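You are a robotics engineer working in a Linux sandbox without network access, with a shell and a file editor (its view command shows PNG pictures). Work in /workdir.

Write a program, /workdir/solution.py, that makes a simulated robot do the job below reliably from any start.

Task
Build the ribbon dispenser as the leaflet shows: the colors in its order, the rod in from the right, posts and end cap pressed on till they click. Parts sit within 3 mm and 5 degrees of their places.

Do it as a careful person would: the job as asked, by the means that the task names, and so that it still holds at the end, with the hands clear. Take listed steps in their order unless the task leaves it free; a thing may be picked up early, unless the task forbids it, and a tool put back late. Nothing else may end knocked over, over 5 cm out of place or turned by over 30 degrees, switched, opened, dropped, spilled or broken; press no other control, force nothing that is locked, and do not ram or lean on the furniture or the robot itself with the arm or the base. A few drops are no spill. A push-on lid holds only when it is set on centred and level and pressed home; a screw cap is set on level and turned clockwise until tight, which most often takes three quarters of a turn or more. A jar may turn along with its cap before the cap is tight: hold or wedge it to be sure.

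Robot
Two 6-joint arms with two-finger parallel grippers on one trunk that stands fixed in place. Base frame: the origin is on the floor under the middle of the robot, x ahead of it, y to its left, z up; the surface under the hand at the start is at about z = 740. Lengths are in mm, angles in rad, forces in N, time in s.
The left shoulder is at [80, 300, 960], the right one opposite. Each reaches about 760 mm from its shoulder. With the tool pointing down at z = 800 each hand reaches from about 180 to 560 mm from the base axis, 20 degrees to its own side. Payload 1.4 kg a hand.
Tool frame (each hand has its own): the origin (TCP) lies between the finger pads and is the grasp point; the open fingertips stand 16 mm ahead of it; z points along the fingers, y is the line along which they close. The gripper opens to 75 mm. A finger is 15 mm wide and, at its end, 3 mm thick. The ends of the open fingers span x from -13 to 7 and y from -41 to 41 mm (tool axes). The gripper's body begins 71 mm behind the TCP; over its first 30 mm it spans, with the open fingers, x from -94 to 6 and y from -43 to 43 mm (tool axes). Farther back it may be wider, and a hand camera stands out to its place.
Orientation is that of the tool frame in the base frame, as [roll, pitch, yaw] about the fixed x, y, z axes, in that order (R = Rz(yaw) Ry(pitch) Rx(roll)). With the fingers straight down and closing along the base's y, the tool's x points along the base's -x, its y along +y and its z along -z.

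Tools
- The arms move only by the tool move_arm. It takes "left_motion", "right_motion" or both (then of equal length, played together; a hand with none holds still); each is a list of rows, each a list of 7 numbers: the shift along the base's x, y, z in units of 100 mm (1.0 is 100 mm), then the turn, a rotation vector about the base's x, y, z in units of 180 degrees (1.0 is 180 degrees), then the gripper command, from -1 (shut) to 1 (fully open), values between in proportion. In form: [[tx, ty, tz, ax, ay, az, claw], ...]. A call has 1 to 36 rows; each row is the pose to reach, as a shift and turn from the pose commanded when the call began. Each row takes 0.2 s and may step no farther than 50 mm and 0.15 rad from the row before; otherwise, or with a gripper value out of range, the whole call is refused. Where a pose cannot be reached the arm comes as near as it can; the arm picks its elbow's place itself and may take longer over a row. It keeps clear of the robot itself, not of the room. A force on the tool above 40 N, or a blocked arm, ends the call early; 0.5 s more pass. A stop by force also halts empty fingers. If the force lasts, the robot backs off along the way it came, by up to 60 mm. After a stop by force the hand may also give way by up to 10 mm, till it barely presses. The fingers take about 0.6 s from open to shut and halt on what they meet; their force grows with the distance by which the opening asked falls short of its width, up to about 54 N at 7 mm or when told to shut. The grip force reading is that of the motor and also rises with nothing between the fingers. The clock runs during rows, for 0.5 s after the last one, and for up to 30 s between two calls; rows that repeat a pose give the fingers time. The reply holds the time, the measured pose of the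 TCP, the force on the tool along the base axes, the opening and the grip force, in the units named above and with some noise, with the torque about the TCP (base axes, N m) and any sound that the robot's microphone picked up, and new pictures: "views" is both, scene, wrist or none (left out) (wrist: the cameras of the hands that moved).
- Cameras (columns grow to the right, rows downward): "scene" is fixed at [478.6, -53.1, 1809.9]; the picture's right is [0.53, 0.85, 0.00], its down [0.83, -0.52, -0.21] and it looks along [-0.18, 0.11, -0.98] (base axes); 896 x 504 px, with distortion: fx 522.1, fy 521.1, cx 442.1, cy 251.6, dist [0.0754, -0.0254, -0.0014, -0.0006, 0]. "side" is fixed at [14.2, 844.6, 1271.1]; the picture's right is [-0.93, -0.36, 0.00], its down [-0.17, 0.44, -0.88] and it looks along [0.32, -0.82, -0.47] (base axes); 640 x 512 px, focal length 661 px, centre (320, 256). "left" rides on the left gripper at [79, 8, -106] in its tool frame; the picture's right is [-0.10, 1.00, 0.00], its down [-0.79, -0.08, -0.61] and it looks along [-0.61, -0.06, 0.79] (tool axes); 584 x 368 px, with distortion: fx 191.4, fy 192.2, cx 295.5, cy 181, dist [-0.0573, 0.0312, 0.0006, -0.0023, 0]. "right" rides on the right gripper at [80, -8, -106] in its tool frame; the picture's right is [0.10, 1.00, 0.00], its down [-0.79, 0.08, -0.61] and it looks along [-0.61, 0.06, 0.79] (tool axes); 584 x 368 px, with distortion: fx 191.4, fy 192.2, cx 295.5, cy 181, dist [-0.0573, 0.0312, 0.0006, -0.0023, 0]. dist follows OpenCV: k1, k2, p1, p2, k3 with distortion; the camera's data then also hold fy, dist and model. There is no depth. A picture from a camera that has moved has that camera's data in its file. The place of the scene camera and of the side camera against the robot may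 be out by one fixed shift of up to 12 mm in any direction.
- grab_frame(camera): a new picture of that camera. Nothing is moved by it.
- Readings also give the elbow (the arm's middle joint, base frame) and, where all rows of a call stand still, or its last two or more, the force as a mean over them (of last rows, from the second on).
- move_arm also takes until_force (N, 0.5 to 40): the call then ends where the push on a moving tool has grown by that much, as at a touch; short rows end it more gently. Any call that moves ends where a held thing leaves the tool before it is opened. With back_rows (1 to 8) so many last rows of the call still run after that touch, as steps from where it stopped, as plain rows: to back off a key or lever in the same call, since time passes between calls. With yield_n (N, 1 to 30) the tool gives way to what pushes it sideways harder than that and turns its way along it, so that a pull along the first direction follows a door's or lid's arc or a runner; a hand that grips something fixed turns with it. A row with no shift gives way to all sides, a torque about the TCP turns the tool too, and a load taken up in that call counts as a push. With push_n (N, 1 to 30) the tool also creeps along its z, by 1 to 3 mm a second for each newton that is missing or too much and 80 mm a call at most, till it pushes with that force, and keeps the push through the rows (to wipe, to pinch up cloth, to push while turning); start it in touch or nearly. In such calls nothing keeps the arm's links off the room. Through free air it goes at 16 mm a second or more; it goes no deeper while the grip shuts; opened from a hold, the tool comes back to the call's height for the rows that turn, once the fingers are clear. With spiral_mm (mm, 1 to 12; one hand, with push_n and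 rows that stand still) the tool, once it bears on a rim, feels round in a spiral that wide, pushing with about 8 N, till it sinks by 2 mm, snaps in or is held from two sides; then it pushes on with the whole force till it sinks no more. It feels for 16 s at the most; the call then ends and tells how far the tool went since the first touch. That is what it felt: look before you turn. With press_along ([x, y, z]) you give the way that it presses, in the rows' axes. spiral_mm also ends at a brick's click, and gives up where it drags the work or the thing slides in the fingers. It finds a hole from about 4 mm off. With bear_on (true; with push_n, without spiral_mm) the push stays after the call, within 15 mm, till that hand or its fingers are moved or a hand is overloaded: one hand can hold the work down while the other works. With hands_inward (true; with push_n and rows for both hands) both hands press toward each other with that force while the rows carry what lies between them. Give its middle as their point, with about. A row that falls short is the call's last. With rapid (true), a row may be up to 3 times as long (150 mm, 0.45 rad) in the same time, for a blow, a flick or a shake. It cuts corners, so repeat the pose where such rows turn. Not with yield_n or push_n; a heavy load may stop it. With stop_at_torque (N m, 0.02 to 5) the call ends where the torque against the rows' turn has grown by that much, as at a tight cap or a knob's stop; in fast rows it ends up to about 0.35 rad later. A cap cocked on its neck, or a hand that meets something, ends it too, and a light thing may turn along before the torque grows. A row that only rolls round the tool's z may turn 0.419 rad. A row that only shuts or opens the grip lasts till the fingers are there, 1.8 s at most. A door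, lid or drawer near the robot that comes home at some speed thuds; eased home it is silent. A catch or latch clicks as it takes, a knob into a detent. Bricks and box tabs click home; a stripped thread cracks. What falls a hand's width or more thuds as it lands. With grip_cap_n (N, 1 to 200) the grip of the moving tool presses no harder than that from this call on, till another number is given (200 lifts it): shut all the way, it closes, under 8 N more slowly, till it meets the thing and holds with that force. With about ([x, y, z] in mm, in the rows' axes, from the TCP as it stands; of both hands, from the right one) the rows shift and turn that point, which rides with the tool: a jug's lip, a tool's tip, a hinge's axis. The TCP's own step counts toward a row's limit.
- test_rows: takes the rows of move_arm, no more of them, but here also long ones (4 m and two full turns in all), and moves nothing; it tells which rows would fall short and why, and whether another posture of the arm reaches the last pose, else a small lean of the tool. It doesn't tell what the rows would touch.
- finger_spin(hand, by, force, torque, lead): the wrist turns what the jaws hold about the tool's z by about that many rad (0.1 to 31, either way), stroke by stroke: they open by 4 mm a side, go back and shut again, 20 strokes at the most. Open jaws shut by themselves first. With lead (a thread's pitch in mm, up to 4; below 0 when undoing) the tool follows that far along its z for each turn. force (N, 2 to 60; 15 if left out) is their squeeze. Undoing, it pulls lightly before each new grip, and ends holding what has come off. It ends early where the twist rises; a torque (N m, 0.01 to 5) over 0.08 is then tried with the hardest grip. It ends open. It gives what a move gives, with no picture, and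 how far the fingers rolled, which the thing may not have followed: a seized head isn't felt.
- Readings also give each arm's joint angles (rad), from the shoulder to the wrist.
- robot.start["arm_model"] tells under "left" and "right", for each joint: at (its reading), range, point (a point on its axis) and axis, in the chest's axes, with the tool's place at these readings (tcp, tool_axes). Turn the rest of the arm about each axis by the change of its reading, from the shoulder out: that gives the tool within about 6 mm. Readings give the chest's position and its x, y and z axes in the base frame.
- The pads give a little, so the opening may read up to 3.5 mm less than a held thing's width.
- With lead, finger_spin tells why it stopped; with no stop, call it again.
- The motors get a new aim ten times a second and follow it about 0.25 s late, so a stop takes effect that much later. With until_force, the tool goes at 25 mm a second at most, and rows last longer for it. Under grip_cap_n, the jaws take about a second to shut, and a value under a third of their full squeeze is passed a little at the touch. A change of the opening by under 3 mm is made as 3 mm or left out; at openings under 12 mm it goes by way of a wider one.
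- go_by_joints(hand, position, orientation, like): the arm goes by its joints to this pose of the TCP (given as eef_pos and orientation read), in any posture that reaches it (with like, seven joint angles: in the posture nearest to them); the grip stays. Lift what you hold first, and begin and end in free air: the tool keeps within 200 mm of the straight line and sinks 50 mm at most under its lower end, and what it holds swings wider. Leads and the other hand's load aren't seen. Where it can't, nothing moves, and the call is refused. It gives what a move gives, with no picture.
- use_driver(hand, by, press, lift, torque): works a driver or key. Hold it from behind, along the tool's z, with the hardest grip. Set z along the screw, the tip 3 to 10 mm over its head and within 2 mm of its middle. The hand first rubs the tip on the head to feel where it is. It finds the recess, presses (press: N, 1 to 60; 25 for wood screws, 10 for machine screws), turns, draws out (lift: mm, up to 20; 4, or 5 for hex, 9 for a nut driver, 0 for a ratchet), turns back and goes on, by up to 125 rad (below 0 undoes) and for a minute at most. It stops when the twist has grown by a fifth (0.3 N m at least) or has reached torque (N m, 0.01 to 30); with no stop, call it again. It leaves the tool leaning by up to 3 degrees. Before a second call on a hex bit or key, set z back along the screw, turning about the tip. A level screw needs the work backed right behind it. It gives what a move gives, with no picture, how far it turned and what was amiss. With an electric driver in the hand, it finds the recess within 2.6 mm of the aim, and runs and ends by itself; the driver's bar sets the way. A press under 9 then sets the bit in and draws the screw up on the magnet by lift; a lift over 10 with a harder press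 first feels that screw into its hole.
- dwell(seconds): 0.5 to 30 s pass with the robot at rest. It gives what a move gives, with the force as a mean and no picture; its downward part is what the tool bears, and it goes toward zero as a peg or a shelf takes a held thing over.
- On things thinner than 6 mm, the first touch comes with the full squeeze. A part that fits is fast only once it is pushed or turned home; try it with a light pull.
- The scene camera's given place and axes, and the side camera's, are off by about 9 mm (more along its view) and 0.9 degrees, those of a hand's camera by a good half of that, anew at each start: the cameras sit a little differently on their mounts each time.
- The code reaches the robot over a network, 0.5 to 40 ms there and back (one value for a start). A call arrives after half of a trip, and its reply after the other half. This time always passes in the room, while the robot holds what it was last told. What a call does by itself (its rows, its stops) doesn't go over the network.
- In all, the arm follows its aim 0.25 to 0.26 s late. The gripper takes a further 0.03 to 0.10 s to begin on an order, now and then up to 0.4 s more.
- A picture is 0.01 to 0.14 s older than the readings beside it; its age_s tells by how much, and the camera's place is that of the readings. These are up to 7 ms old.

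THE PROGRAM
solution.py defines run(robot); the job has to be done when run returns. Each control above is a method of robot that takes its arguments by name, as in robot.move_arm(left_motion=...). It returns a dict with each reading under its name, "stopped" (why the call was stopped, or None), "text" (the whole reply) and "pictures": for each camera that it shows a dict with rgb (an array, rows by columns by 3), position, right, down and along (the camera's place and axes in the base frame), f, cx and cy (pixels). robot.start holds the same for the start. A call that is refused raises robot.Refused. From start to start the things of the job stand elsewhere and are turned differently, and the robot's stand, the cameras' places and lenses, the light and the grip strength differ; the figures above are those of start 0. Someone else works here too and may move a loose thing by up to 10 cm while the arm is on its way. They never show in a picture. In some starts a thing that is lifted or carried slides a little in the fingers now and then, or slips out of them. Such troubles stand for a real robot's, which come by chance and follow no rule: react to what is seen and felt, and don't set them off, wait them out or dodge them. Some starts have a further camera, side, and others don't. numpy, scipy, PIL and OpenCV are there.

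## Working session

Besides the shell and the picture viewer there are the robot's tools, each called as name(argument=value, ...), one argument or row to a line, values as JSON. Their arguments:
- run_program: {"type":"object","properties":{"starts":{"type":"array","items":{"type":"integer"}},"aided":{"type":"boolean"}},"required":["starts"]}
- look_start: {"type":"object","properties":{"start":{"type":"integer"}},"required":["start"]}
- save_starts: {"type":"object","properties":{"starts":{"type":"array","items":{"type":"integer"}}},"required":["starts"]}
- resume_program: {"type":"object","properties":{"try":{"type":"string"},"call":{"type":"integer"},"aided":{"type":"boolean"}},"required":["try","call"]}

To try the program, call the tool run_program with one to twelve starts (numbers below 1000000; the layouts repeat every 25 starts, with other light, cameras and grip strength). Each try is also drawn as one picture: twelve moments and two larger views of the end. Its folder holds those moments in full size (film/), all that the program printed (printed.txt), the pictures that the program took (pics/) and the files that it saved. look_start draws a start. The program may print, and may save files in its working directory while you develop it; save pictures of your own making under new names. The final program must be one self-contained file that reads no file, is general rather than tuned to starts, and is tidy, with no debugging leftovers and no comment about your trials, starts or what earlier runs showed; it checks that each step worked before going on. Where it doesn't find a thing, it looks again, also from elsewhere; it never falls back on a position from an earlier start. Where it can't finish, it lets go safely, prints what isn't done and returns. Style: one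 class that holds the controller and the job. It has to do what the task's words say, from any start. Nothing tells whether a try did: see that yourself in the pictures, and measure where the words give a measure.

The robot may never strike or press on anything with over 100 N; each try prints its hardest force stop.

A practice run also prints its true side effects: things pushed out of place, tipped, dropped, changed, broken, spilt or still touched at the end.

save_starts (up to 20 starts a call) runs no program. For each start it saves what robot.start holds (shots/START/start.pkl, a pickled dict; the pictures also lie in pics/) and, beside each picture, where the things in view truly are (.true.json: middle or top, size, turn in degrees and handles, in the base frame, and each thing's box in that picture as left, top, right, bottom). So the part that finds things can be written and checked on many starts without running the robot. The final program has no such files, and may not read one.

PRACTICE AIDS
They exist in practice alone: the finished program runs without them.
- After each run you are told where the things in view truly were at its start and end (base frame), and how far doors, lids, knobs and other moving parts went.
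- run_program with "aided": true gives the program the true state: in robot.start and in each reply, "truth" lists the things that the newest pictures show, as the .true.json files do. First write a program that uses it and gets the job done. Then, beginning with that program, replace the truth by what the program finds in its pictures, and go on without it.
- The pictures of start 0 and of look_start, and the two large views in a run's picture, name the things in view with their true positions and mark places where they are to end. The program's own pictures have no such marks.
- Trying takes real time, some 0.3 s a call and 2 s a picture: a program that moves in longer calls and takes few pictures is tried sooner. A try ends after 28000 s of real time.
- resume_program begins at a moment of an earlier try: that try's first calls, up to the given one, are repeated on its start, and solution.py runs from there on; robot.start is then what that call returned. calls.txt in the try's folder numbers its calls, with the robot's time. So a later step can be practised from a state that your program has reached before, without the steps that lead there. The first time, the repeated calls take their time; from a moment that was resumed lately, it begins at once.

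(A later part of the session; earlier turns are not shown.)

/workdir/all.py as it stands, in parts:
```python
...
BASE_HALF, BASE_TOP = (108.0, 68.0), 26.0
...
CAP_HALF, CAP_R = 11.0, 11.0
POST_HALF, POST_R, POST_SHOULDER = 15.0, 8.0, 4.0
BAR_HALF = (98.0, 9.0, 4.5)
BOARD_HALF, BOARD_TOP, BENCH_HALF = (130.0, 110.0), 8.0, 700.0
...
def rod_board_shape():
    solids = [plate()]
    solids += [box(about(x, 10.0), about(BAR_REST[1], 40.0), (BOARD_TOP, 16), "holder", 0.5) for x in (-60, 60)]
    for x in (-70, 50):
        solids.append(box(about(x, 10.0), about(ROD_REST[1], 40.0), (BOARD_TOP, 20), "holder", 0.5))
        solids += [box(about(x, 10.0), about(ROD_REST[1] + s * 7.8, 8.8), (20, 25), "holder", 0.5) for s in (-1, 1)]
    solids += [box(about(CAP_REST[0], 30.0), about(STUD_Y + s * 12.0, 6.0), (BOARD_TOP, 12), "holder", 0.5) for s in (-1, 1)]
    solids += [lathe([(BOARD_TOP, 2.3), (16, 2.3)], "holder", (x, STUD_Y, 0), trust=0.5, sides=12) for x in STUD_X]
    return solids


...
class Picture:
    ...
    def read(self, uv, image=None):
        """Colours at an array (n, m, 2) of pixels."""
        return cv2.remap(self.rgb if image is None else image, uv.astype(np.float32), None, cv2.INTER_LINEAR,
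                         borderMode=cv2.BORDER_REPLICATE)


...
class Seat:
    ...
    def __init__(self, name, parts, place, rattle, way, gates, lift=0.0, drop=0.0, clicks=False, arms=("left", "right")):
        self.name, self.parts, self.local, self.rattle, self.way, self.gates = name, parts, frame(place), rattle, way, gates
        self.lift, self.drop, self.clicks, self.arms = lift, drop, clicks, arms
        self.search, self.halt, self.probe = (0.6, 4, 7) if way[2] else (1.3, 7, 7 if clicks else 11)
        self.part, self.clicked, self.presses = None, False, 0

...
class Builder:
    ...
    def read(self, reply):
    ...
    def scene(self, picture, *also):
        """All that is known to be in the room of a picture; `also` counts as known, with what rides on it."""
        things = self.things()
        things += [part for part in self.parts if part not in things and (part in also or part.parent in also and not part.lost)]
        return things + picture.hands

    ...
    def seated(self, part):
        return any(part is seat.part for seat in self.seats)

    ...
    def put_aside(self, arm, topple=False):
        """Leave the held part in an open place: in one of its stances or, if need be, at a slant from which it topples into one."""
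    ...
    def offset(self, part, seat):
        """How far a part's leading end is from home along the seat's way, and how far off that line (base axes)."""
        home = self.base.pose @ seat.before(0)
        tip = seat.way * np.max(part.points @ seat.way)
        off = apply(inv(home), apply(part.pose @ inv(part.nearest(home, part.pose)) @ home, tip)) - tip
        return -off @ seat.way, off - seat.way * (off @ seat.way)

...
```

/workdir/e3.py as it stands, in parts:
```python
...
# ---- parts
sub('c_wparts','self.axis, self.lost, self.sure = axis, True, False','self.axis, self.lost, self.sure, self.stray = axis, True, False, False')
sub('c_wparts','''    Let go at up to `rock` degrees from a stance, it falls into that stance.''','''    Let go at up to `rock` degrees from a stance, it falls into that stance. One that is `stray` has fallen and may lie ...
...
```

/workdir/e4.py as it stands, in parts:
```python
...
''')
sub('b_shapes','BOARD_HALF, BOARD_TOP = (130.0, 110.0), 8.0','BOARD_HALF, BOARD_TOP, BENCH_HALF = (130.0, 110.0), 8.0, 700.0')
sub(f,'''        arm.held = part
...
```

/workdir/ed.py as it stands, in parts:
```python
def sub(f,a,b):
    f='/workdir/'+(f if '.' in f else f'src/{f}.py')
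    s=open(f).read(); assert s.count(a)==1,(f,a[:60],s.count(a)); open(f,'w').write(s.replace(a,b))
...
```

```bash
cd /workdir && sed -n 371,750p src/e_control.py
```

```text
    def view(self, point, arms=None, far=(170, 260), subject=None, shun=(EX / 2, EY / 2), size=12):
        """Take the camera of a free hand to where it sees all within `size` of a point well. Gives a picture from there, or None."""
        points = point + grid((-size, 0, size), (-size, 0, size), [6])
        options = [(*self.vantage(arm, points, far, subject, shun), arm) for arm in arms or self.arms if not arm.held]
        _, M, arm = min(options, key=lambda option: option[0], default=(0, None, None))
        if M is not None:
            self.travel(arm, M, 75)
            return self.shoot(arm.camera)

    def pictures(self, near=None):
        """Pictures from one place after another, for as long as something is being searched."""
        spots = [None] + [np.array([x, y, TABLE]) for x in (400, 580) for y in (0, 300, -250)] + [None]
        for spot in spots if near is None else [near] + spots:
            if spot is None:
                for arm in self.arms:
                    self.park(arm)
                for camera in self.cameras.values():
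                    picture = self.shoot(camera)
                    self.study(picture)
                    yield picture
            elif picture := self.view(spot, far=(280, 350), shun=(EX, EY), size=120):
                self.study(picture)
                yield picture

    def pinpoint(self, part):
        """Look at a part that may lie anyhow from three sides, and fit it to all of the pictures."""
        pictures, sights = [], []
        for _ in range(3):
            if picture := self.view(part.place, subject=part, shun=sights):
                self.study(picture)
                pictures.append(picture.freeze())
                sights.append(unit(part.place - picture.camera.place))
        part.lost = not self.find(pictures, part, 12, 90)
        part.refuted += [part.place] * part.lost
        self.belief.loosen(part, part.play(1, 0.5))

    def locate(self, part):
        """Make sure of where a part is, searching for it if it is lost."""
        search, part.refuted = self.pictures(np.r_[part.place[:2], TABLE + 10]), []
        for _ in range(6):
            if part.lost and not any(self.find([picture], part) for picture in search):
                break
            if part.stray and not part.sure:
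                self.pinpoint(part)
            elif not part.sure and (picture := self.view(part.place, subject=part)):
                self.study(picture, [part])
            if part.sure or self.seated(part):
                return
        raise Halt(f"the {part.name} is nowhere to be seen")

    def stock(self, board, parts, places):
        """Expect parts at their places on a board."""
        for part, place in zip(parts, places):
            self.belief.put(part, board.pose @ frame(place), board)
            self.belief.loosen(part, part.play(0.5, 0.4))
            part.lost, part.sure = False, True

    def survey(self):
        """Find the boards, the base and the leaflet, and read the colours."""
        self.stock(self.spool_board, self.dividers, [(x, RACK_Y, BOARD_TOP + DIVIDER_HALF[2]) for x in RACK_X])
        self.stock(self.rod_board, (self.rod, self.bar, self.cap), (ROD_REST, BAR_REST, CAP_REST))
        drawn = np.array([[on_sheet(u + du, v + dv) for u, v in bay for du, dv in grid((-3, 0, 3), (-5, 0, 5))] for bay in SHEET_SPOOLS])
        nested = np.array([grid((x - 6, x, x + 6), (NEST_Y - 8, NEST_Y, NEST_Y + 8), [NEST_Z + 20]) for x in NEST_X])
        nests = None
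        for picture in self.pictures():
            if not self.order:
                M, match = find_leaflet(picture)
                if match > 0.55:
                    self.belief.put(self.leaflet, M, None if picture.camera.parent else picture.camera)
                    self.leaflet.lost = False
                    self.order = ribbon_order(picture, self.scene(picture), apply(M, drawn))
            for part in self.parts[2::-1]:
                if part.lost:
                    self.find([picture], part)
            if not self.spool_board.lost and not nests:
                nests = ribbon_order(picture, self.scene(picture), apply(self.spool_board.pose, nested))
                self.stock(self.spool_board, [self.spools[colour] for colour in nests or ()], [(x, NEST_Y, NEST_Z) for x in NEST_X])
            if self.order and not any(part.lost for part in self.parts[:3]):
                break
        else:
            raise Halt("the leaflet, the base and the two boards were not all found")
        for part in self.parts:
            if part.lost:
                self.find([picture], part)
        self.calibrate()

    def calibrate(self):
        """Let each hand's camera see a board and the base. Where the cameras have come to disagree, what they told is forgotten first."""
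        if self.confused:
            self.credible, self.confused = 1.3 * self.credible, False
            for arm in self.arms:
                self.belief.forget(arm)
            for part in self.parts:
                if part.parent is None:
                    self.belief.loosen(part, 1.5 * self.slack(part))
                    part.sure = False
        for arm, part in ((self.right, self.rod_board), (self.right, self.base), (self.left, self.spool_board), (self.left, self.base)):
            if picture := self.view(part.place + 20 * EZ, [arm], (260, 325), part, (1.5 * EX, 1.5 * EY), 100):
                self.study(picture, [part])
        self.edge = min(apply(board.pose, board.points)[:, 0].min() for board in self.parts[1:3])
        self.wall = (self.spool_board.place + self.rod_board.place)[1] / 2 - BENCH_HALF

    # ------------------------------------------------------------ handling

    def take(self, arm, part, hold, width, spare=PICK_SPARE):
        """Close a hand on a part; `hold` is the tool's frame in the part's."""
        planned, ground = part.pose, self.ground(part)
        while spare > self.FREE_SPARE and ground.clearance((planned @ hold)[None], *hand_points(width, min(width + spare, 75)), TIGHT)[0] <= 0:
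            spare -= 1
        self.shunned.append(planned @ hold)
        self.travel(arm, planned @ hold, width + spare)
        for _ in range(3):
            expected = inv(arm.pose) @ part.pose
            self.look(arm, part)
            moved = gap(planned, part.nearest(part.pose, planned))
            if np.linalg.norm(moved[:3]) > 15 or np.linalg.norm(moved[3:]) > 0.2:
                raise Halt(f"the {part.name} lies otherwise than was thought")
            M = part.nearest(part.pose, planned) @ hold
            hover = shifted(M, EZ * (arm.place[2] - M[2, 3]))
            if np.linalg.norm(gap(expected, inv(arm.pose) @ part.pose)[:3]) < 5:
                break
            self.glide(arm, hover)
        lowest = min(self.ground(part).clearance(M[None], *hand_points(width, min(width + spare, 75)), TIGHT)[0] + 0.3, 2)
        for _ in range(3):
            near = shifted(M, 8 * EZ)
            self.follow(arm, self.line(arm, hover, 12) + self.line(arm, near, 12, hover) + self.line(arm, M, 4, near), False)
            if self.home_in(arm, M, (2.5, 2.5, 1.6), -max(lowest, 0.3)):
                break
            hover = shifted(M, 14 * EZ)
        else:
            self.rise(arm)
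            part.sure = False
            raise Halt(f"the hand does not get to the {part.name}")
        self.grip(arm, 0)
        if not width - 4.5 < arm.width < width + 2.5:
            self.let_go(arm, width + spare - arm.width)
            part.sure, part.stray = False, not part.level and part.parent is not self.base
            raise Halt(f"the fingers did not close on the {part.name}")
        off = gap(arm.pose, M) * (1, 0, 1, 0, 1, 0)
        self.belief.put(part, arm.pose @ nudge(off) @ inv(hold), arm)
        self.belief.loosen(part, part.play((1, 0.3, 1), (0.5, 1.5, 0.5), arm.pose))
        arm.held, arm.grasp, arm.mishaps = part, arm.width, 0
        self.shunned.pop()

    def let_go(self, arm, spare, pose=None, seat=None):
        """Open the fingers by `spare` and rise from the part, which is left at about `pose`, or in a seat."""
        part, opening, arm.held, arm.seat = arm.held, arm.width + spare, None, None
        if part:
            part.stray = False
        if seat and seat.drop:
            self.grip(arm, arm.width + 3.5)
        if seat:
            self.belief.put(part, part.nearest(self.base.pose @ seat.local, part.pose), self.base)
            self.belief.loosen(part, part.play(*seat.rattle, self.base.pose @ seat.local))
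        elif part:
            self.belief.put(part, part.pose if pose is None else pose)
            self.belief.loosen(part, part.play((3, 3, 0.05), (0.01, 0.01, 2)) if part is self.base else part.play((3, 3, 0.3), (1, 1, 5)))
        self.grip(arm, opening)
        if arm.load.any():
            self.relax(arm)
        self.rise(arm)

    def carry(self, arm, planned, goal):
        """The tool's frame that puts the held part at `goal`, as near to the frame `planned` as the part's symmetry allows."""
        part = arm.held
        return part.nearest(goal, planned @ part.local) @ inv(part.local)

    def set_down(self, arm, M, rest, topples=False):
        """Leave the held part in the frame `rest`, with the tool at about M. There it stays, unless it `topples`."""
        part = arm.held
        self.travel(arm, M)
        self.look(arm, part)
        floor = apply(rest, part.points)[:, 2].min()
        M = shifted(M, EZ * (floor - apply(M @ part.local, part.points)[:, 2].min()))
        near = shifted(M, 4 * EZ)
        self.follow(arm, self.line(arm, near, 10) + self.line(arm, shifted(M, -1.5 * EZ), 2, near), False)
        lying = part.nearest(rest, part.pose)
        self.let_go(arm, self.PICK_SPARE, frame(np.r_[part.place[:2], lying[2, 3]], lying[:3, :3]))
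        part.sure, part.stray = False, topples
        if not topples:
            self.look(arm, part)

    def put_aside(self, arm, topple=False):
        """Leave the held part in an open place: in one of its stances or, if need be, at a slant from which it topples into one."""
        part = arm.held
        self.rise(arm)
        rests = self.rests(part, part.stances)
        if topple := topple or np.isinf(self.delivery(arm, rests[:, None], self.PICK_SPARE)[0]):
            slants = [frame(R=TOOL_DOWN) @ turned(EX, side) @ turned(EY, lean) @ part.local for side in (-25, 25) for lean in (-30, 0, 30)]
            rests = self.rests(part, [part.grounded(frame(R=M[:3, :3])) for M in slants], 60)
        cost, k, M = self.delivery(arm, rests[:, None], self.PICK_SPARE)
        if np.isinf(cost):
            raise Halt(f"there is no room to put the {part.name} down")
        self.set_down(arm, M, rests[k], topple)

    def delivery(self, arm, courses, spare, push=None):
        """Of some courses of frames for the held part, the one that the hand follows best: its cost, its number and the tool's last frame."""
        if not len(courses):
            return np.inf, None, None
        part, ground, width = arm.held, self.ground(), round(arm.width)
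        tools = np.array(courses)[:, :, None] @ part.turns @ inv(part.local)
        cost = ground.costs(arm, tools.reshape(-1, 4, 4), width, min(width + spare, 75), push).reshape(tools.shape[:3]).mean(1)
        k, turn = np.unravel_index(cost.argmin(), cost.shape)
        return cost.min(), k, tools[k, -1, turn]

    def rests(self, part, stances, room=0):
        """Some frames in which a part can be left for a while, with so much `room`, away from the base and from the rod's way in."""
        ground = self.ground(part)
        spots = np.c_[self.random.uniform(10, 260, 900) + self.edge, self.random.normal((part.place + self.base.place)[1] / 2, 180, 900)]
        spots = spots[np.abs(spots[:, 1]) < 600]
        frames = np.array([flat((*spot, 0), self.random.uniform(0, 2 * np.pi)) @ stance for spot in spots for stance in stances])
        points = apply_all(frames, part.points)
        x, y = np.abs(apply(inv(self.base.pose), points)[..., :2] - (0, SLOT_Y)).transpose(2, 0, 1)
        free = (points[..., 0] > self.edge) & (np.abs(points[..., 1] - self.wall - BENCH_HALF) < BENCH_HALF - 100)
        free &= (y > 45) & ((x > BASE_HALF[0] + 25) | (y > BASE_HALF[1] + SLOT_Y + 20))
        return ground.rests(part, frames[free.all(1) & (ground.space(frames[:, :2, 3]) >= room) & (frames[:, 0, 3] >= self.edge + room)])[:160]

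    def course(self, seat):
        """The frames that a part passes with the hand on it, from before its first gate to where it is let go."""
        return [self.base.pose @ seat.before(left) for left in ([seat.drop] if seat.way[2] else np.linspace(seat.gates[0] + 25, 0, 3))]

    def thrust(self, seat):
        """The direction in which a part is pressed into its seat, if it is."""
        return self.base.pose[:3, :3] @ seat.way if seat.clicks else None

    def plan(self, part, seat):
        """The next move that brings a part to its seat, by as few and as easy regrips as can be.

        Gives the hand, its frame in the part's, the width held, the tool's frame at the end, and where the part rests then, if it does.
        If the part can be taken but no way leads on from there, the tool's frame is None.
        """
        ground, course = self.ground(part), self.course(seat)

        def table(poses, spare, push=None):
            return (np.array(column) for column in zip(*(ground.holds(arm, part, poses, spare, push) for arm in self.arms)))

        engaged = self.engaged(part, seat)
        (wide, wide_turn), (take, take_turn) = table([part.pose], self.PICK_SPARE), table([part.pose], self.FREE_SPARE)
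        take_turn = np.where(wide < take + 2, wide_turn, take_turn)
        take = np.minimum(wide, take + 2) + part.demerits + self.random.uniform(0, 0.1, take.shape)
        fit, fit_turn = table(course[-1:] if engaged else course, self.FREE_SPARE, self.thrust(seat))
        fit[[arm.name not in seat.arms for arm in self.arms]] = np.inf
        a, j = np.unravel_index(np.argmin(take + fit), take.shape)
        best, end, rest = (take + fit)[a, j], course[-1] @ part.turns[fit_turn[a, j]] @ part.grips[j], None
        rests = self.rests(part, part.stances) if best > 6.5 and not engaged else ()
        if len(rests):
            cost, turn = (np.array(column) for column in zip(*(table([pose], self.PICK_SPARE) for pose in rests)))
            askew = cost[:, :, None] + part.askew
            detour = sum(np.linalg.norm(rests[:, :3, 3] - end[:3, 3], axis=1) for end in (part.pose, course[-1])) / 400
            leave = askew.min(3) + (np.where(np.abs(rests[:, 2, 2]) > 0.9, 2.3, 3.8) + detour)[:, None, None]
            again = cost + part.demerits
            onward = (again + fit).min((1, 2))
            hops = np.array([(row + leave).min((1, 2)) for row in again])
            for _ in range(2):
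                onward = np.minimum(onward, (hops + onward).min(1))
            total = take + leave + onward[:, None, None]
            if total.min() < best:
                k, a, j = np.unravel_index(total.argmin(), total.shape)
                i = askew[k, a, j].argmin()
                best, end, rest = total.min(), rests[k] @ part.turns[turn[k, a, i]] @ part.grips[i], rests[k]
        if np.isinf(best):
            (a, j), end = np.unravel_index(take.argmin(), take.shape), None
        if np.isinf(take[a, j]):
            raise Halt(f"no hand can take the {part.name}")
        return self.arms[a], part.turns[take_turn[a, j]] @ part.grips[j], part.widths[j], end, rest

    def prepare(self, part, seat):
        """Put a part where a hand can take it in a grip that suits its seat. Gives the plan for that last move."""
        for _ in range(6):
            self.locate(part)
            arm, hold, width, end, rest = self.plan(part, seat)
            if rest is None and end is not None:
                return arm, hold, width, end
            self.take(arm, part, hold, width)
            self.rise(arm)
            if end is None:
                self.put_aside(arm, part.axis is None)
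            else:
                self.set_down(arm, end, rest)
        raise Halt(f"the {part.name} would not lie as it was put down")

    def watch(self, arm, seat, path):
        """Post the other hand where its camera sees the held part from the side, at the mouth of a seat, while `arm` goes along a path.

        Gives that hand, or None.
        """
        other, part = self.other(arm), arm.held
        if other.held:
            return None
        ahead = (part.points @ part.pose[:3, :3].T) @ self.base.pose[:3, :3] @ seat.way
        points = apply(part.pose, part.points[ahead > max(ahead.max() - 60, 0.3 * ahead.max())])
        M = self.vantage(other, points, (140, 330), part, arm.pose[:3, ::2].T, path)[1]
        if M is not None:
            self.travel(other, M, 75)
            return other

    def offset(self, part, seat):
        """How far a part's leading end is from home along the seat's way, and how far off that line (base axes)."""
        home = self.base.pose @ seat.before(0)
        tip = seat.way * np.max(part.points @ seat.way)
        off = apply(inv(home), apply(part.pose @ inv(part.nearest(home, part.pose)) @ home, tip)) - tip
        return -off @ seat.way, off - seat.way * (off @ seat.way)

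    def engaged(self, part, seat):
        """Whether a part is on its way into a seat, past the first gate."""
        left, aside = self.offset(part, seat)
        return -5 < left < seat.gates[0] - 3 and np.linalg.norm(aside) < 6 and self.misfit(part, seat)[1] < 12

    def misfit(self, part, seat):
        """How far a part is from a seat, in mm and degrees."""
        off = gap(part.nearest(self.base.pose @ seat.local, part.pose), part.pose)
        return np.linalg.norm(off[:3]), np.linalg.norm(off[3:]) / DEG

    def insert(self, arm, seat, planned):
        """Lead the held part through the gates of its seat, trying again a little to the side wherever it bears on a rim.

        If there is a doubt about how it is held, the other hand's camera watches it at the first gate.
        """
        part, arm.seat, eyes = arm.held, seat, [arm]
        doubtful, watched, hold = part is self.rod or part.stray, False, part.local

        def aim(left, aside=0):
            return self.carry(arm, planned, self.base.pose @ seat.before(left, aside))

        def look():
            self.belief.loosen(self.base, self.base.play((0.5, 0.5, 0), (0, 0, 0.2)))
            self.belief.loosen(part, part.play((1, 0.1, 1), (0.3, 1, 0.3), arm.pose))
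            for eye in eyes:
                self.look(eye, self.base, part)
            slid = gap(hold, part.nearest(part.local, hold))
            if np.linalg.norm(slid[:3]) > 15 or np.linalg.norm(slid[3:]) > 8 * DEG:
                part.stray = True
                raise Halt(f"the {part.name} has slid in the fingers")

        for gate in [gate for gate in seat.gates if gate < self.offset(part, seat)[0] + 3]:
            first, drift, halt = gate == seat.gates[0], np.zeros(3), gate + seat.halt
            for attempt in range(12):
                aside = rot(seat.way * attempt * 2.4) @ np.roll(seat.way, 1) * seat.search * np.sqrt(max(attempt - 2, 0))
                if first and doubtful and not watched:
                    self.glide(arm, aim(halt + 12), 8, False)
                    watcher = self.watch(arm, seat, [arm.readings_for(aim(left)) for left in (halt + 15, gate - 10)])
                    eyes, watched = [arm] + [watcher] * bool(watcher), True
                    look()
                    halt = gate + seat.halt
                if attempt or first:
                    self.glide(arm, aim(halt, aside), 5, not attempt and not watched)
                    if first and attempt in (0, 1, 2, 4, 8):
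                        look()
                    for _ in range(2):
                        if np.linalg.norm(self.offset(part, seat)[1] - aside) > 1.2:
                            self.glide(arm, aim(halt - 1, aside), 4, False)
                before, past = aim(halt - 2, aside - drift), aim(max(gate - seat.probe - attempt / 2, seat.drop), aside - drift)
                self.follow(arm, self.line(arm, before, 8) + self.line(arm, past, 2.5, before), False)
                left, off = self.offset(part, seat)
                bearing = -self.base.pose[:3, :3] @ seat.way @ self.reply[arm.name + "_contact_force"]
                if left < gate - seat.probe + (2.5 if bearing > 1.5 else 4.5):
                    break
                if left > gate + 10 and (watched or not first):
                    raise Halt(f"the {part.name} is caught on its way in")
                drift, halt = np.clip(drift + 0.5 * (off - aside), -3, 3), max(gate, left) + seat.halt
                doubtful |= attempt > 0 or left > gate + 3
            else:
                raise Halt(f"the {part.name} does not find its way in")
            if len(eyes) > 1:
                self.park(eyes.pop())
        self.glide(arm, aim(seat.drop or -1.5), 5, False)
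        if seat.drop:
            self.home_in(arm, aim(seat.drop), (1.5, 0.8, 3))
        elif not seat.clicks and self.offset(part, seat)[0] > (2.5 if seat.way[2] else 7):
            part.stray = True
            raise Halt(f"the {part.name} jams short of its seat")
```

```bash
cd /workdir && cat src/f_job.py
```

```text
    def press(self, arm, seat):
        """Press the held part home with growing force until it clicks; the other hand holds against it if it holds the rod."""
        way, other = self.thrust(seat), self.other(arm)

        def push(force):
            self.push({arm: way * force} | ({other: -way * (force + 1.5)} if other.held else {}))

        for force in range(4, 33, 4):
            push(force)
            if seat.clicked:
                break
        push(0)
        seat.presses += 1

    # ------------------------------------------------------------ the job

    def site(self):
        """Where the base is to stand: facing the robot, near both arms, with room to be turned."""
        spots = grid(np.arange(self.edge + 65, 620, 4), np.arange(-160, 240, 4))
        cramp = np.maximum(np.hypot(*BASE_HALF) + 14 - self.ground(self.base).space(spots), 0)
        return flat((*spots[np.argmin(np.linalg.norm(spots - (390, 10), axis=1) + 12 * cramp)], TABLE), -np.pi / 2)

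    def place_base(self):
        """Slide the base to its site, then turn it there, with new grips as the arms' reach asks for them."""
        for _ in range(6):
            self.locate(self.base)
            site, now = self.site(), self.base.pose
            shift, turn = site[:3, 3] - now[:3, 3], wrap(yaw_of(site) - yaw_of(now))
            if np.linalg.norm(shift) < 25 and abs(turn) < 7 * DEG:
                return
            slide = [shifted(now, t * shift) for t in spaced(0, 1, 20 / np.linalg.norm(shift))[1:]] if np.linalg.norm(shift) > 10 else []
            swing = [(slide or [now])[-1] @ turned(EZ, angle) for angle in spaced(0, turn / DEG, 12)[1:]]
            ground, options = self.ground(self.base), []
            for arm in self.arms:
                costs = np.array([ground.costs(arm, pose @ self.base.grips, 35, 39) for pose in [now] + slide + swing])
                for hold, cost in zip(self.base.grips, costs.T):
                    steps = int(np.cumprod(np.isfinite(cost)).sum())
                    if steps > 1:
                        options.append((cost[:steps].mean() + cost[0] - steps, steps - 1, arm, hold))
            if not options:
                raise Halt("no hand can move the base")
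            _, steps, arm, hold = min(options, key=lambda option: option[0])
            self.take(arm, self.base, hold, 35, 4)
            for poses in (slide[:steps], swing[:max(steps - len(slide), 0)]):
                self.drag(arm, [pose @ hold for pose in poses])
            self.leave_base(arm)
            self.look(arm, self.base)
        raise Halt("the base could not be brought to face the robot")

    def drag(self, arm, frames):
        """Move a hand that holds the base through the frames, with the pull that the base's friction is felt to take."""
        last = arm.pose
        for M in frames + frames[-1:]:
            self.play({arm: self.lead(arm, self.line(arm, M, 10, last))})
            arm.load = -np.r_[self.reply[arm.name + "_contact_force"], self.reply[arm.name + "_torque"]] * (1, 1, 0, 0, 0, 1)
            last = M
            if np.linalg.norm(arm.load[:3]) > 22:
                raise Halt("the base sticks")
        if frames:
            self.relax(arm)

    def leave_base(self, arm):
        if arm.load.any():
            self.relax(arm)
        self.let_go(arm, 4, flat((*self.base.place[:2], TABLE), yaw_of(self.base.pose)))

    def lay_out(self):
        """The seats of the parts, in the leaflet's order."""
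        self.seats = (
            [Seat("divider", self.dividers, (x, SLOT_Y, SLOT_FLOOR + DIVIDER_HALF[2]), (0.3, 0.5), -EZ, [BASE_TOP - SLOT_FLOOR]) for x in SLOT_X]
            + [Seat(colour + " spool", [self.spools[colour]], (x, SLOT_Y, REST_Z), ((2, 0.4, 0.3), 1), -EZ, [47], drop=9.5)
               for colour, x in zip(self.order, BAY_X)]
            + [Seat("rod", [self.rod], (-1, SLOT_Y, REST_Z), ((3, 0.4, 0.2), 0.15), -EX, list(SLOT_X[::-1] + ROD_HALF + 1), 1.5, arms=["right"]),
               Seat("end cap", [self.cap], (-102, SLOT_Y, REST_Z), ((1.5, 0.5, 0.4), 0.5), EX, [14], 0.7, clicks=True, arms=["left"])]
            + [Seat("post", self.posts, (x, PEG_Y, BASE_TOP + POST_HALF), ((0.2, 0.2, 0.8), 0.5), -EZ, [PEG_TOP - BASE_TOP], clicks=True)
               for x in PEG_X]
            + [Seat("bar", [self.bar], (0, PEG_Y, BASE_TOP + POST_HALF + POST_SHOULDER + BAR_HALF[2]), (0.5, 0.5), -EZ, [10])])

    def hold_rod(self):
        """Hold the rod by its head, lightly pushed home."""
        arm, seat = self.right, next(seat for seat in self.seats if self.rod in seat.parts)
        way = self.base.pose[:3, :3] @ seat.way
        cost, turn = self.ground(self.rod).holds(arm, self.rod, [self.rod.pose], self.FREE_SPARE + 4, way)
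        j = np.argmin(cost + 99 * self.rod.demerits)
        if np.isinf(cost[j]):
            raise Halt("the rod's head is out of reach")
        self.take(arm, self.rod, self.rod.turns[turn[j]] @ self.rod.grips[j], 2 * HEAD_R, self.FREE_SPARE + 4)
        arm.seat = seat
        self.push({arm: 3 * way})

    def leave_rod(self):
        """Let go of the rod with its head against the last divider."""
        arm = self.right
        for force in (4, 1.5):
            self.push({arm: force * self.base.pose[:3, :3] @ arm.seat.way})
        self.let_go(arm, self.FREE_SPARE, seat=arm.seat)

    def fit(self, seat):
        """Bring a part to its seat, put it in, and see that it sits."""
        for part in self.parts:
            if part is self.base or part.stray:
                self.locate(part)
        arm = next((arm for arm in self.arms if arm.held in seat.parts and arm.name in seat.arms), None)
        if arm:
            part, engaged = arm.held, False
            cost, _, planned = self.delivery(arm, [self.course(seat)], self.FREE_SPARE, self.thrust(seat))
            if np.isinf(cost):
                self.put_aside(arm)
                raise Halt(f"the {part.name} was held awkwardly")
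        else:
            spare = [part for part in seat.parts if not self.seated(part)]
            part = min(spare, key=lambda part: (part.lost, np.linalg.norm(part.place - apply(self.base.pose, seat.local[:3, 3]))))
            arm, hold, width, planned = self.prepare(part, seat)
            engaged = self.engaged(part, seat)
            self.take(arm, part, hold, width, self.FREE_SPARE if engaged else self.PICK_SPARE)
        if not engaged:
            seat.clicked, on_base = False, inv(self.base.pose) @ planned
            self.rise(arm)
            self.travel(arm, self.carry(arm, planned, self.course(seat)[0]))
            self.look(arm, self.base, part)
            if np.linalg.norm((self.base.pose @ on_base - planned)[:3, 3]) > 20:
                raise Halt("the base has been moved")
            if not seat.way[2]:
                self.glide(arm, self.carry(arm, planned, self.course(seat)[0]), 10)
        if part is self.cap:
            self.hold_rod()
        self.insert(arm, seat, planned)
        if seat.clicks:
            self.press(arm, seat)
        self.let_go(arm, self.FREE_SPARE, seat=seat)
        if part is self.cap:
            self.leave_rod()
        if not seat.clicked and part is not self.rod:
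            self.study(self.shoot(arm.camera), [self.base, part])
            self.locate(part)
            shift, turn = self.misfit(part, seat)
            if shift > 2.5 + np.max(seat.rattle[0]) or turn > 6 or seat.clicks and (seat.presses < 3 or shift > 2):
                raise Halt(f"the {part.name} does not sit right")
        seat.part = part

    def inspect(self):
        """Look at the dispenser from both sides."""
        self.locate(self.base)
        for seat in self.seats:
            self.belief.loosen(seat.part, seat.part.play(*seat.rattle, self.base.pose @ seat.local))
        for arm in self.arms:
            if picture := self.view(apply(self.base.pose, (-50 * arm.side, SLOT_Y, 82)), [arm]):
                self.study(picture, [self.base] + [seat.part for seat in self.seats])

    def play_taken(self, seat):
        """How far a part sits to the right of its seat's middle."""
        return apply(inv(self.base.pose), seat.part.place)[0] - seat.local[0, 3]

    def adjust(self, seat):
        """Ease a spool to the middle of its bay, or the rod with its cap back home."""
        part, options = seat.part, []
        if part is self.cap:
            self.hold_rod()
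            self.leave_rod()
            return
        self.locate(part)
        ground = self.ground(part, *self.spools.values())
        halfway = shifted(part.pose, (apply(self.base.pose, seat.local[:3, 3]) - part.place) / 2)
        for arm in self.arms:
            cost, turn = ground.holds(arm, part, [halfway], self.FREE_SPARE)
            j = np.argmin(cost + part.demerits)
            options.append((cost[j] + part.demerits[j], arm, inv(part.pose) @ halfway @ part.turns[turn[j]] @ part.grips[j], part.widths[j]))
        cost, arm, hold, width = min(options, key=lambda option: option[0])
        if np.isinf(cost):
            raise Halt(f"the {part.name} is out of reach")
        self.take(arm, part, hold, width, self.FREE_SPARE)
        arm.seat = seat
        self.home_in(arm, self.carry(arm, arm.pose, self.base.pose @ seat.local), (1.5, 0.7, 2.5))
        self.let_go(arm, self.FREE_SPARE, seat=seat)

    def recover(self, patience):
        """After a mishap: get the hands into free air. They put down what they hold once it has seen more mishaps than `patience`."""
        if any(arm.held for arm in self.arms):
            self.call("dwell", seconds=0.5)
        for arm in self.arms:
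            part, seat = arm.held, arm.seat
            if self.emptied(arm):
                self.belief.put(part, part.pose)
                arm.held, arm.seat, part.lost, part.sure, part.stray = None, None, True, False, not part.level
            elif part is self.base:
                self.leave_base(arm)
            elif seat and (seat.part or seat.clicked):
                self.relax(arm)
                self.let_go(arm, self.FREE_SPARE, seat=seat)
            elif seat:
                out = max(seat.gates[0] + 15 - self.offset(part, seat)[0], 5) * self.base.pose[:3, :3] @ -seat.way
                self.relax(arm)
                self.glide(arm, shifted(arm.pose, out), 8, False)
                arm.seat = None
            if arm.astray:
                self.glide(arm, shifted(self.above(arm, arm.pose, self.ground()), 15 * EZ), 10, False)
                self.jump(arm, arm.q)
        for arm in self.arms:
            arm.mishaps += 1
            if arm.held and (arm.mishaps > patience or self.confused):
                self.put_aside(arm)
        if self.confused and self.seats:
            self.calibrate()

    def attempt(self, step, *arguments, tries=8):
        """Do a step, trying again after each mishap."""
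        for _ in range(tries):
            try:
                self.recover(2 if step == self.fit else 0)
                return step(*arguments)
            except Halt as mishap:
                trouble = mishap
        raise trouble

    def build(self):
        for arm in self.arms:
            self.attempt(self.jump, arm, arm.readings_for(self.parking(arm)))
        self.attempt(self.survey)
        self.lay_out()
        self.assemble()

    def assemble(self):
        if not any(seat.part for seat in self.seats):
            self.attempt(self.place_base)
        for seat in self.seats:
            if not seat.part:
                if self.rod in seat.parts:
                    for post, peg in zip(self.posts, self.seats[-3:-1]):
                        self.attempt(self.prepare, post, peg)
                self.attempt(self.fit, seat)
        for _ in range(3):
            self.attempt(self.inspect)
            loose = [seat for seat in self.seats if seat.drop and abs(self.play_taken(seat)) > 2 or seat.part is self.cap and self.play_taken(seat) > 1.5]
            if not loose:
                break
            for seat in loose:
                with contextlib.suppress(Halt):
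                    self.attempt(self.adjust, seat, tries=2)

    def withdraw(self):
        """Leave the hands empty and clear of everything. A part that cannot be put aside is let go just above what is under it."""
        for arm in self.arms:
            for _ in range(2):
                try:
                    self.attempt(self.park, arm, tries=3)
                    break
                except Halt:
                    with contextlib.suppress(Halt):
                        self.glide(arm, shifted(arm.pose, -EZ * (self.headroom(arm, [arm.pose], self.ground())[0] + 14)), 5, False)
                        self.let_go(arm, self.PICK_SPARE)

    def run(self):
        """Do the job, and tell what is not done."""
        try:
            self.build()
        except Halt as trouble:
            print(f"Stopped, because {trouble}.")
        self.withdraw()
        undone = [seat.name for seat in self.seats if not seat.part or np.any(np.greater(self.misfit(seat.part, seat), (3.5, 5)))]
        print("Not done: " + (", ".join(undone) or "anything") if undone or not self.seats else "The dispenser is built.")
```

```bash
cd /workdir && cat ed.py xlib.py ev.sh && cat x7.py
```

```text
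def sub(f,a,b):
    f='/workdir/'+(f if '.' in f else f'src/{f}.py')
    s=open(f).read(); assert s.count(a)==1,(f,a[:60],s.count(a)); open(f,'w').write(s.replace(a,b))
def between(f,a,b,new):
    f='/workdir/'+(f if '.' in f else f'src/{f}.py')
    s=open(f).read(); assert s.count(a)==1,(f,a,s.count(a)); i=s.index(a); j=s.index(b,i+1) if b else len(s); open(f,'w').write(s[:i]+new+s[j:])


import pickle,time,traceback,os,glob,sys,builtins
np.set_printoptions(precision=1,suppress=True,linewidth=170)
LOG=open('log.txt','w')
def say(*a): print(*a,file=LOG,flush=True)
def d6(d): return np.r_[d[:3],d[3:]/DEG]
def overlay(pic,E,k=2):
    im=cv2.resize(pic.rgb[...,::-1].astype(np.uint8),None,fx=k,fy=k,interpolation=cv2.INTER_CUBIC)
    o,s=E.match(np.zeros(len(E.pixel)),1.0)
    for p,ss in zip(E.pixel,s):
        q=(p+.5)*k-.5
        cv2.circle(im,tuple(np.round(q*16).astype(int)),14,(0,255,0) if ss>.5 else (0,200,255) if ss>.15 else (0,0,255),-1,cv2.LINE_AA,4)
    return im
class Spy:
    def __init__(s,r): s.r=r;s.start=r.start;s.n=0;s.note(r.start.get('truth') or []);s.Refused=r.Refused
    def note(s,T):
        old=s.__dict__.setdefault('seen',{});s.latest={}
        for t in T:
            c=np.array(t['centre']);L=old.setdefault(t['name'],[])
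            if not any(np.abs(c-p).max()<1.5 for p in L):
                if s.n>12 and 'divider' not in t['name']: say('        truth',t['name'],c.astype(int).tolist(),t.get('yaw'),t.get('tilt'))
                L.append(c)
    def __getattr__(s,name):
        def call(**k):
            r=s.last=getattr(s.r,name)(**k);s.n+=1
            if r.get('truth'): s.note(r['truth'])
            odd=[l for l in r['text'].split('\n') if name!='grab_frame' and not l.startswith(('stops so far','left_','right_','time_s','chest','left joints','right joints','truth')) and l.strip()]
            if odd: say('   !',s.n,' | '.join(odd)[:300])
            return r
        return call
def nm(o):
    if isinstance(o,(Body,Seat)): return o.name
    if isinstance(o,np.ndarray) and o.shape==(4,4):
        return '<%d %d %d|yaw %d lean %d side %d>'%(*o[:3,3],np.arctan2(-o[0,1],o[1,1])/DEG,np.arctan2(-o[2,0],-o[2,2])/DEG,np.arcsin(np.clip(o[2,1],-1,1))/DEG)
    if isinstance(o,(float,np.floating)): return '%.1f'%o
    if isinstance(o,(tuple,list)): return '('+' '.join(map(nm,o[:6]))+')'
    if isinstance(o,np.ndarray) and o.size>6 or isinstance(o,(Picture,dict)): return '.'
    return str(o)
SC=[]
def spy_see(f):
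    def g(self,picture,bodies,scene,*a,**k):
        r=f(self,picture,bodies,scene,*a,**k)
        if r[1]>=FEW_EDGES and 'limit' not in k: SC.append(f'{bodies[0].name[:4]}{r[0]*10:.0f}')
        return r
    return g
Belief.see=spy_see(Belief.see)
def light(s):
    idx={id(b):i for i,b in enumerate(s.belief.bodies)}
    return dict(cov=s.belief.cov.astype(np.float64),bodies=[(b.name,b.state,idx.get(id(b.parent)),b.local,{k:(v.copy() if isinstance(v,np.ndarray) else v) for k,v in vars(b).items() if k in('lost','sure','stray','faults','slack','q','width','opening')}) for b in s.belief.bodies],
      held=[a.held and s.parts.index(a.held) for a in s.arms],parts=[idx[id(p)] for p in s.parts],order=s.order,edge=s.edge,wall=s.wall,seated=[t.part and s.parts.index(t.part) for t in s.seats])
class X(Builder):
    shots=0
    def shoot(s,camera):
        s.shots+=1;p=super().shoot(camera);r=s.robot.last;d=dict(r['pictures'][camera.name]);d['rgb']=cv2.imencode('.png',np.asarray(d['rgb']))[1];p.number=s.shots
        pickle.dump((light(s),camera.name,d,r.get('truth'),dict(s.robot.latest)),open(f'snap{s.shots:03d}.pkl','wb'));return p
    def dump(s,picture):
        sc=s.scene(picture);E=Edges(picture,[b for b in sc if b.state is not None and b not in s.arms and b is not s.leaflet]+[picture.hands[1]],sc)
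        if not len(E.pixel): return
        E.search(3)
        cv2.imwrite(f'v{picture.number:03d}.jpg',overlay(picture,E))
    def study(s,picture,focus=()):
        SC.clear();r=super().study(picture,focus);s.dump(picture)
        pickle.dump([s.parts.index(p) for p in focus],open(f'snap{picture.number:03d}.pkl','ab'))
        say(f'    v{s.shots} {picture.camera.name[0]} [{",".join(p.name[:4] for p in focus)}]',' '.join(SC),'MISSED '+r[0].name if r else '');return r
    def suppose(s,*a):
        r=super().suppose(*a);s.merits.append(round(r));return r
    merits=[]
    def find(s,pictures,part,*a):
        t=time.process_time();r=super().find(pictures,part,*a);[s.dump(p) for p in pictures]
        say(f'    v{s.shots} find{len(pictures)}',part.name,r,part.place,'z',part.pose[:3,2].round(2).tolist(),'x',part.pose[:3,0].round(2).tolist(),'%.1fs'%(time.process_time()-t),sorted(set(s.merits))[::-1][:3],[round(v) for v in a if v<1e4]);s.merits.clear();return r
    def offset(s,part,seat):
        r=super().offset(part,seat)
        if part.parent in s.arms and sys._getframe(1).f_code.co_name=='insert' and getattr(s,'lastoff',0)!=r[0]: s.lastoff=r[0];say('      off %.1f'%r[0],r[1],'F',np.array(s.reply[part.parent.name+'_contact_force']))
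        return r
    def misfit(s,part,seat):
        if sys._getframe(1).f_code.co_name=='engaged': return super().misfit(part,seat)
        H=s.base.pose@seat.local;G=part.nearest(H,part.pose);Rb=s.base.pose[:3,:3]
        say('    misfit',seat.name,Rb.T@(part.place-H[:3,3]),Rb.T@rotvec(part.pose[:3,:3]@G[:3,:3].T)/DEG,'doubt',d6(s.belief.doubt(part,s.base)))
        return super().misfit(part,seat)
    def grip(s,arm,o):
        super().grip(arm,o)
        if o==0: say('    shut',arm.width,s.reply[arm.name+'_grip_force'])
    def play(s,aims,**k):
        super().play(aims,**k)
        if sys._getframe(1).f_code.co_name in('push','drag'): say('      ',[(a.name[0],a.place.round(1).tolist(),s.reply[a.name+'_contact_force'],s.reply[a.name+'_torque']) for a in aims])
    def attempt(s,step,*a,**k):
        r=s.robot;s.robot=None;pic=s.__dict__.pop('pic',None)
        pickle.dump((s.__dict__|{'reply':None},r.n),open(f'state{r.n:04d}.pkl','wb'));s.robot=r
        return super().attempt(step,*a,**k)
def traced(name):
    f=getattr(X,name)
    def g(s,*a,**k):
        t=time.process_time()
        if name not in('plan','misfit','site','vantage'): say(f'{s.robot.n} {s.reply["time_s"]:.0f}s {name}',*map(nm,a))
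        try: r=f(s,*a,**k)
        except Halt as e:
            if name=='build': say('FAILED',e)
            if name in('fit','place_base','recover','prepare','inspect','adjust'): say('HALT',e)
            raise
        if name in('plan','misfit','site','vantage'): say(f'  {name} ->',nm(r),'%.1fs'%(time.process_time()-t))
        return r
    setattr(X,name,g)
for n in 'calibrate put_aside pinpoint fit inspect adjust place_base prepare take set_down insert press park plan site vantage'.split(): traced(n)
def refresh(x):
    for k,v in dict(shunned=[],credible=65.,confused=False).items(): x.__dict__.setdefault(k,v)
    for p in x.parts:
        f={'base':base,'divider':divider,'rod':rod,'end cap':cap,'post':post,'bar':bar,'spool board':lambda:Part('spool board',spool_board_shape()),'rod board':lambda:Part('rod board',rod_board_shape())}.get(p.name) or (lambda:spool(p.name.split()[0]))
        p.__dict__.update({k:v for k,v in vars(f()).items() if k not in('parent','local','state','lost','sure','stray','doubted','refuted') or k not in vars(p)})
    x.trunk.solids,x.leaflet.solids=trunk_shape(),leaflet_shape()
    for a in x.arms:
        n=Arm(a.name,a.side);a.__dict__.update({k:v for k,v in vars(n).items() if k not in vars(a) or k=='solids'})
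        for f,g in zip(a.fingers,n.fingers): f.solids=g.solids
def run(robot):
    import types
    m=types.ModuleType(__name__);m.__dict__.update(globals());sys.modules[__name__]=m
    if robot.start['time_s']>0:
        x=X.__new__(X);src=open('/workdir/resume.txt').read().strip();d,n=pickle.load(open(src,'rb'));x.__dict__.update(d);x.robot=Spy(robot);x.robot.n=n;x.reply=robot.start
        say('resumed',src)
        refresh(x)
        old=[s.part for s in x.seats];x.lay_out()
        for s,p in zip(x.seats,old): s.part=p
    else: x=X(Spy(robot))
    try:
        if robot.start['time_s']>0: X.build=X.assemble
        traced('build');x.run()
    except Exception: say('CRASH',traceback.format_exc()[-1500:]);print(traceback.format_exc()[-150:])
    [s.part and x.misfit(s.part,s) for s in x.seats];say('END',sum(bool(s.part) for s in x.seats),x.shots,'pictures, cpu',round(time.process_time()),'odd',[round(a.oddness()) for a in x.arms])
#!/bin/sh
# ev.sh NNN : troubles of each start of a run
for d in runs/$1_start*; do echo "== $d $(grep -h '^END' $d/log.txt) adj:$(grep -c ' adjust ' $d/log.txt) pin:$(grep -c ' pinpoint ' $d/log.txt) cal:$(grep -c ' calibrate' $d/log.txt) sets:$(grep -c ' set_down ' $d/log.txt)"; grep -h "HALT\|FAILED\|CRASH\|INJECT\|GAVE\|   !" $d/log.txt | grep -v "heard: snap\|heard: click" | cut -c1-130 | awk '!s[$0]++' | head -${2:-8}; done

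# ---- injected drops
DROP=dict(divider=0.5,spool=0.5,rod=0.5,cap=0.4,post=0.3,bar=0.5)
RNG=np.random.default_rng()
_get=Spy.__getattr__
def _getattr(s,name):
    f=_get(s,name)
    if name!='move_arm': return f
    def g(**k):
        job=s.__dict__.pop('armed',None)
        if not job: return f(**k)
        hand,width=job;rows=k[hand+'_motion'];i=int(RNG.integers(min(2,len(rows)-1),len(rows)))
        rows=[list(r) for r in rows[:i+3]];rows+=[list(rows[-1])]*max(0,i+3-len(rows))
        for r in rows[i:]: r[6]=min((width+8)/37.5-1,1)
        f(**{**k,hand+'_motion':rows[:36]});r=f(views='none',**{hand+'_motion':[[0]*6+[-1]]*2})
        say('INJECTED at',np.round(r[hand+'_eef_pos']),'row',i,'width',r[hand+'_grip_width']);return dict(r,stopped='injected drop')
    return g
Spy.__getattr__=_getattr
_follow=X.follow
def follow(s,arm,path,free=True):
    part=arm.held;who=sys._getframe(1).f_code.co_name
    if part and not part.level and not arm.seat and not getattr(part,'tested',0) and (who=='travel' or who=='glide' and RNG.random()<0.15):
        part.tested=1
        if RNG.random()<DROP[part.name.split()[-1]]: s.robot.armed=(arm.name,arm.width);s.victim=part
    _follow(s,arm,path,free)
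X.follow=follow
_attempt=X.attempt
def attempt(s,step,*a):
    try: return _attempt(s,step,*a)
    except Halt as e:
        if step.__name__!='g' or not a or not isinstance(a[-1],Seat): raise
        seat=a[-1];bad=[p for p in s.parts if p.stray or p.lost] or [p for p in seat.parts if all(p is not t.part for t in s.seats)][:1]
        say('GAVE UP',seat.name,e,[(p.name,p.place.round()) for p in bad]);print('GAVE UP',seat.name,e)
        for arm in s.arms:
            if arm.held: s.let_go(arm,10)
        for p in bad: p.stray=False;p.sure=True
        if len(a)==1: seat.part=next((p for p in bad if p in seat.parts),seat.parts[0])
        if seat.name in('divider','rod'): 
            for t in s.seats[5 if seat.name=='divider' else 10:11]: t.part=t.part or t.parts[0]
X.attempt=attempt
X.inspect=lambda s:None
X.play_taken=lambda s,seat:0
```

```bash
cd /workdir && cp -r src src_025 && cat > e1.py <<'E'
from ed import *
sub('b_shapes','POST_HALF, POST_R, POST_SHOULDER = 15.0, 8.0, 4.0','POST_HALF, POST_R, POST_SHOULDER = 15.0, 8.0, 5.0')
sub('b_shapes','(BOARD_TOP, 12), "holder", 0.5) for s in (-1, 1)]','(BOARD_TOP, 13), "holder", 0.5) for s in (-1, 1)]')
sub('e_control','self.offset(part, seat)[0] > (2.5 if seat.way[2] else 7):','self.offset(part, seat)[0] > (2 + 0.025 * np.abs(part.points).max() if seat.way[2] else 7):')
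sub('e_control','self.random.uniform(10, 260, 900) + self.edge','self.random.triangular(0, 80, 360, 900) + self.edge')
sub('e_control','free &= (y > 45) & ((x > BASE_HALF[0] + 25)','free &= ((y > 45) | self.seated(self.cap)) & ((x > BASE_HALF[0] + 25)')
sub('f_job','''            if arm.held and (arm.mishaps > patience or self.confused):
                self.put_aside(arm)''','''            if arm.held and (arm.mishaps > patience or self.confused):
                arm.mishaps = 0
                self.put_aside(arm)''')
sub('f_job','(3.5, 5)))]','(4, 12)))]')
sub('c_wparts','(0.6, 4, 7) if way[2]','(0.75, 4, 7) if way[2]')
E
python3 e1.py && grep -n "glare" src/*.py && python3 - <<'E'
import json,glob
f=sorted(glob.glob('/workdir/shots/0/pics/*scene.true.json'))[0]
print(open(f).read()[:3000])
E
```

```text
src/c_view.py:67:    """A thing, a hand or a camera. `local` is its frame in that of its parent; `glare` is by how much reflections shift its edges."""
src/c_view.py:73:        self.glare = 0.25 * max((solid.girth for solid in self.solids), default=0)
src/d_belief.py:257:            blur = 0.08 + 0.15 * np.linalg.norm(M[:3, 3]) / edges.picture.focal[0] + body.glare
{"time_s": 0.0, "things": [{"name": "dispenser base", "centre": [324.0, 21.0, 758.0], "size": [216.0, 136.0, 36.0], "yaw": -7.0, "tilt": 0, "foot_top_z": [740.0, 776.0], "box": [405, 227, 488, 352]}, {"name": "white divider", "centre": [262.0, 417.0, 779.0], "size": [6.0, 70.0, 62.0], "yaw": -79.0, "tilt": 0, "foot_top_z": [748.0, 810.0]}, {"name": "white divider", "centre": [271.0, 371.0, 779.0], "size": [6.0, 70.0, 62.0], "yaw": -79.0, "tilt": 0, "foot_top_z": [748.0, 810.0], "box": [556, 161, 578, 186]}, {"name": "white divider", "centre": [280.0, 326.0, 779.0], "size": [6.0, 70.0, 62.0], "yaw": -79.0, "tilt":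 0, "foot_top_z": [748.0, 810.0], "box": [534, 175, 563, 208]}, {"name": "white divider", "centre": [289.0, 281.0, 779.0], "size": [6.0, 70.0, 62.0], "yaw": -79.0, "tilt": 0, "foot_top_z": [748.0, 810.0], "box": [519, 190, 548, 222]}, {"name": "white divider", "centre": [298.0, 236.0, 779.0], "size": [6.0, 70.0, 62.0], "yaw": -79.0, "tilt": 0, "foot_top_z": [748.0, 810.0], "box": [503, 206, 532, 237]}, {"name": "pink ribbon spool", "centre": [400.0, 318.0, 776.0], "size": [56.0, 56.0, 30.0], "yaw": 11.0, "tilt": 90, "foot_top_z": [747.0, 805.0], "box": [563, 227, 595, 257]}, {"name": "green ribbon spool", "centre": [413.0, 255.0, 776.0], "size": [56.0, 56.0, 30.0], "yaw": 11.0, "tilt": 90, "foot_top_z": [747.0, 805.0], "box": [542, 248, 573, 279]}, {"name": "yellow ribbon spool", "centre": [375.0, 443.0, 776.0], "size": [56.0, 56.0, 30.0], "yaw": 11.0, "tilt": 90, "foot_top_z": [747.0, 805.0], "box": [608, 193, 636, 216]}, {"name": "purple ribbon spool", "centre": [388.0, 380.0, 776.0], "size": [56.0, 56.0, 30.0], "yaw": 11.0, "tilt": 90, "foot_top_z": [747.0, 805.0], "box": [585, 207, 617, 236]}, {"name": "spool rod", "centre": [441.0, -265.0, 764.0], "size": [22.0, 22.0, 210.0], "yaw": -174.0, "tilt": 90, "foot_top_z": [751.0, 777.0], "box": [290, 382, 385, 459]}, {"name": "dark guide bar", "centre": [375.0, -270.0, 760.0], "size": [196.0, 18.0, 9.0], "yaw": -84.0, "tilt": 0, "foot_top_z": [756.0, 765.0], "box": [274, 353, 365, 427]}, {"name": "rod end cap", "centre": [307.0, -352.0, 759.0], "size": [22.0, 22.0, 22.0], "yaw": 6.0, "tilt": 90, "foot_top_z": [748.0, 770.0], "box": [257, 375, 274, 390]}, {"name": "brass guide post", "centre": [273.0, -201.0, 756.0], "size": [16.0, 16.0, 30.0], "yaw": 145.0, "tilt": 90, "foot_top_z": [748.0, 764.0], "box": [322, 318, 331,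 333]}, {"name": "brass guide post", "centre": [306.0, -282.0, 756.0], "size": [16.0, 16.0, 30.0], "yaw": -117.0, "tilt": 90, "foot_top_z": [748.0, 764.0], "box": [291, 357, 307, 366]}, {"name": "spool board", "centre": [334.0, 337.0, 750.0], "size": [260.0, 220.0, 20.0], "yaw": -79.0, "tilt": 0, "foot_top_z": [740.0, 760.0], "box": [484, 140, 643, 295]}]}
```

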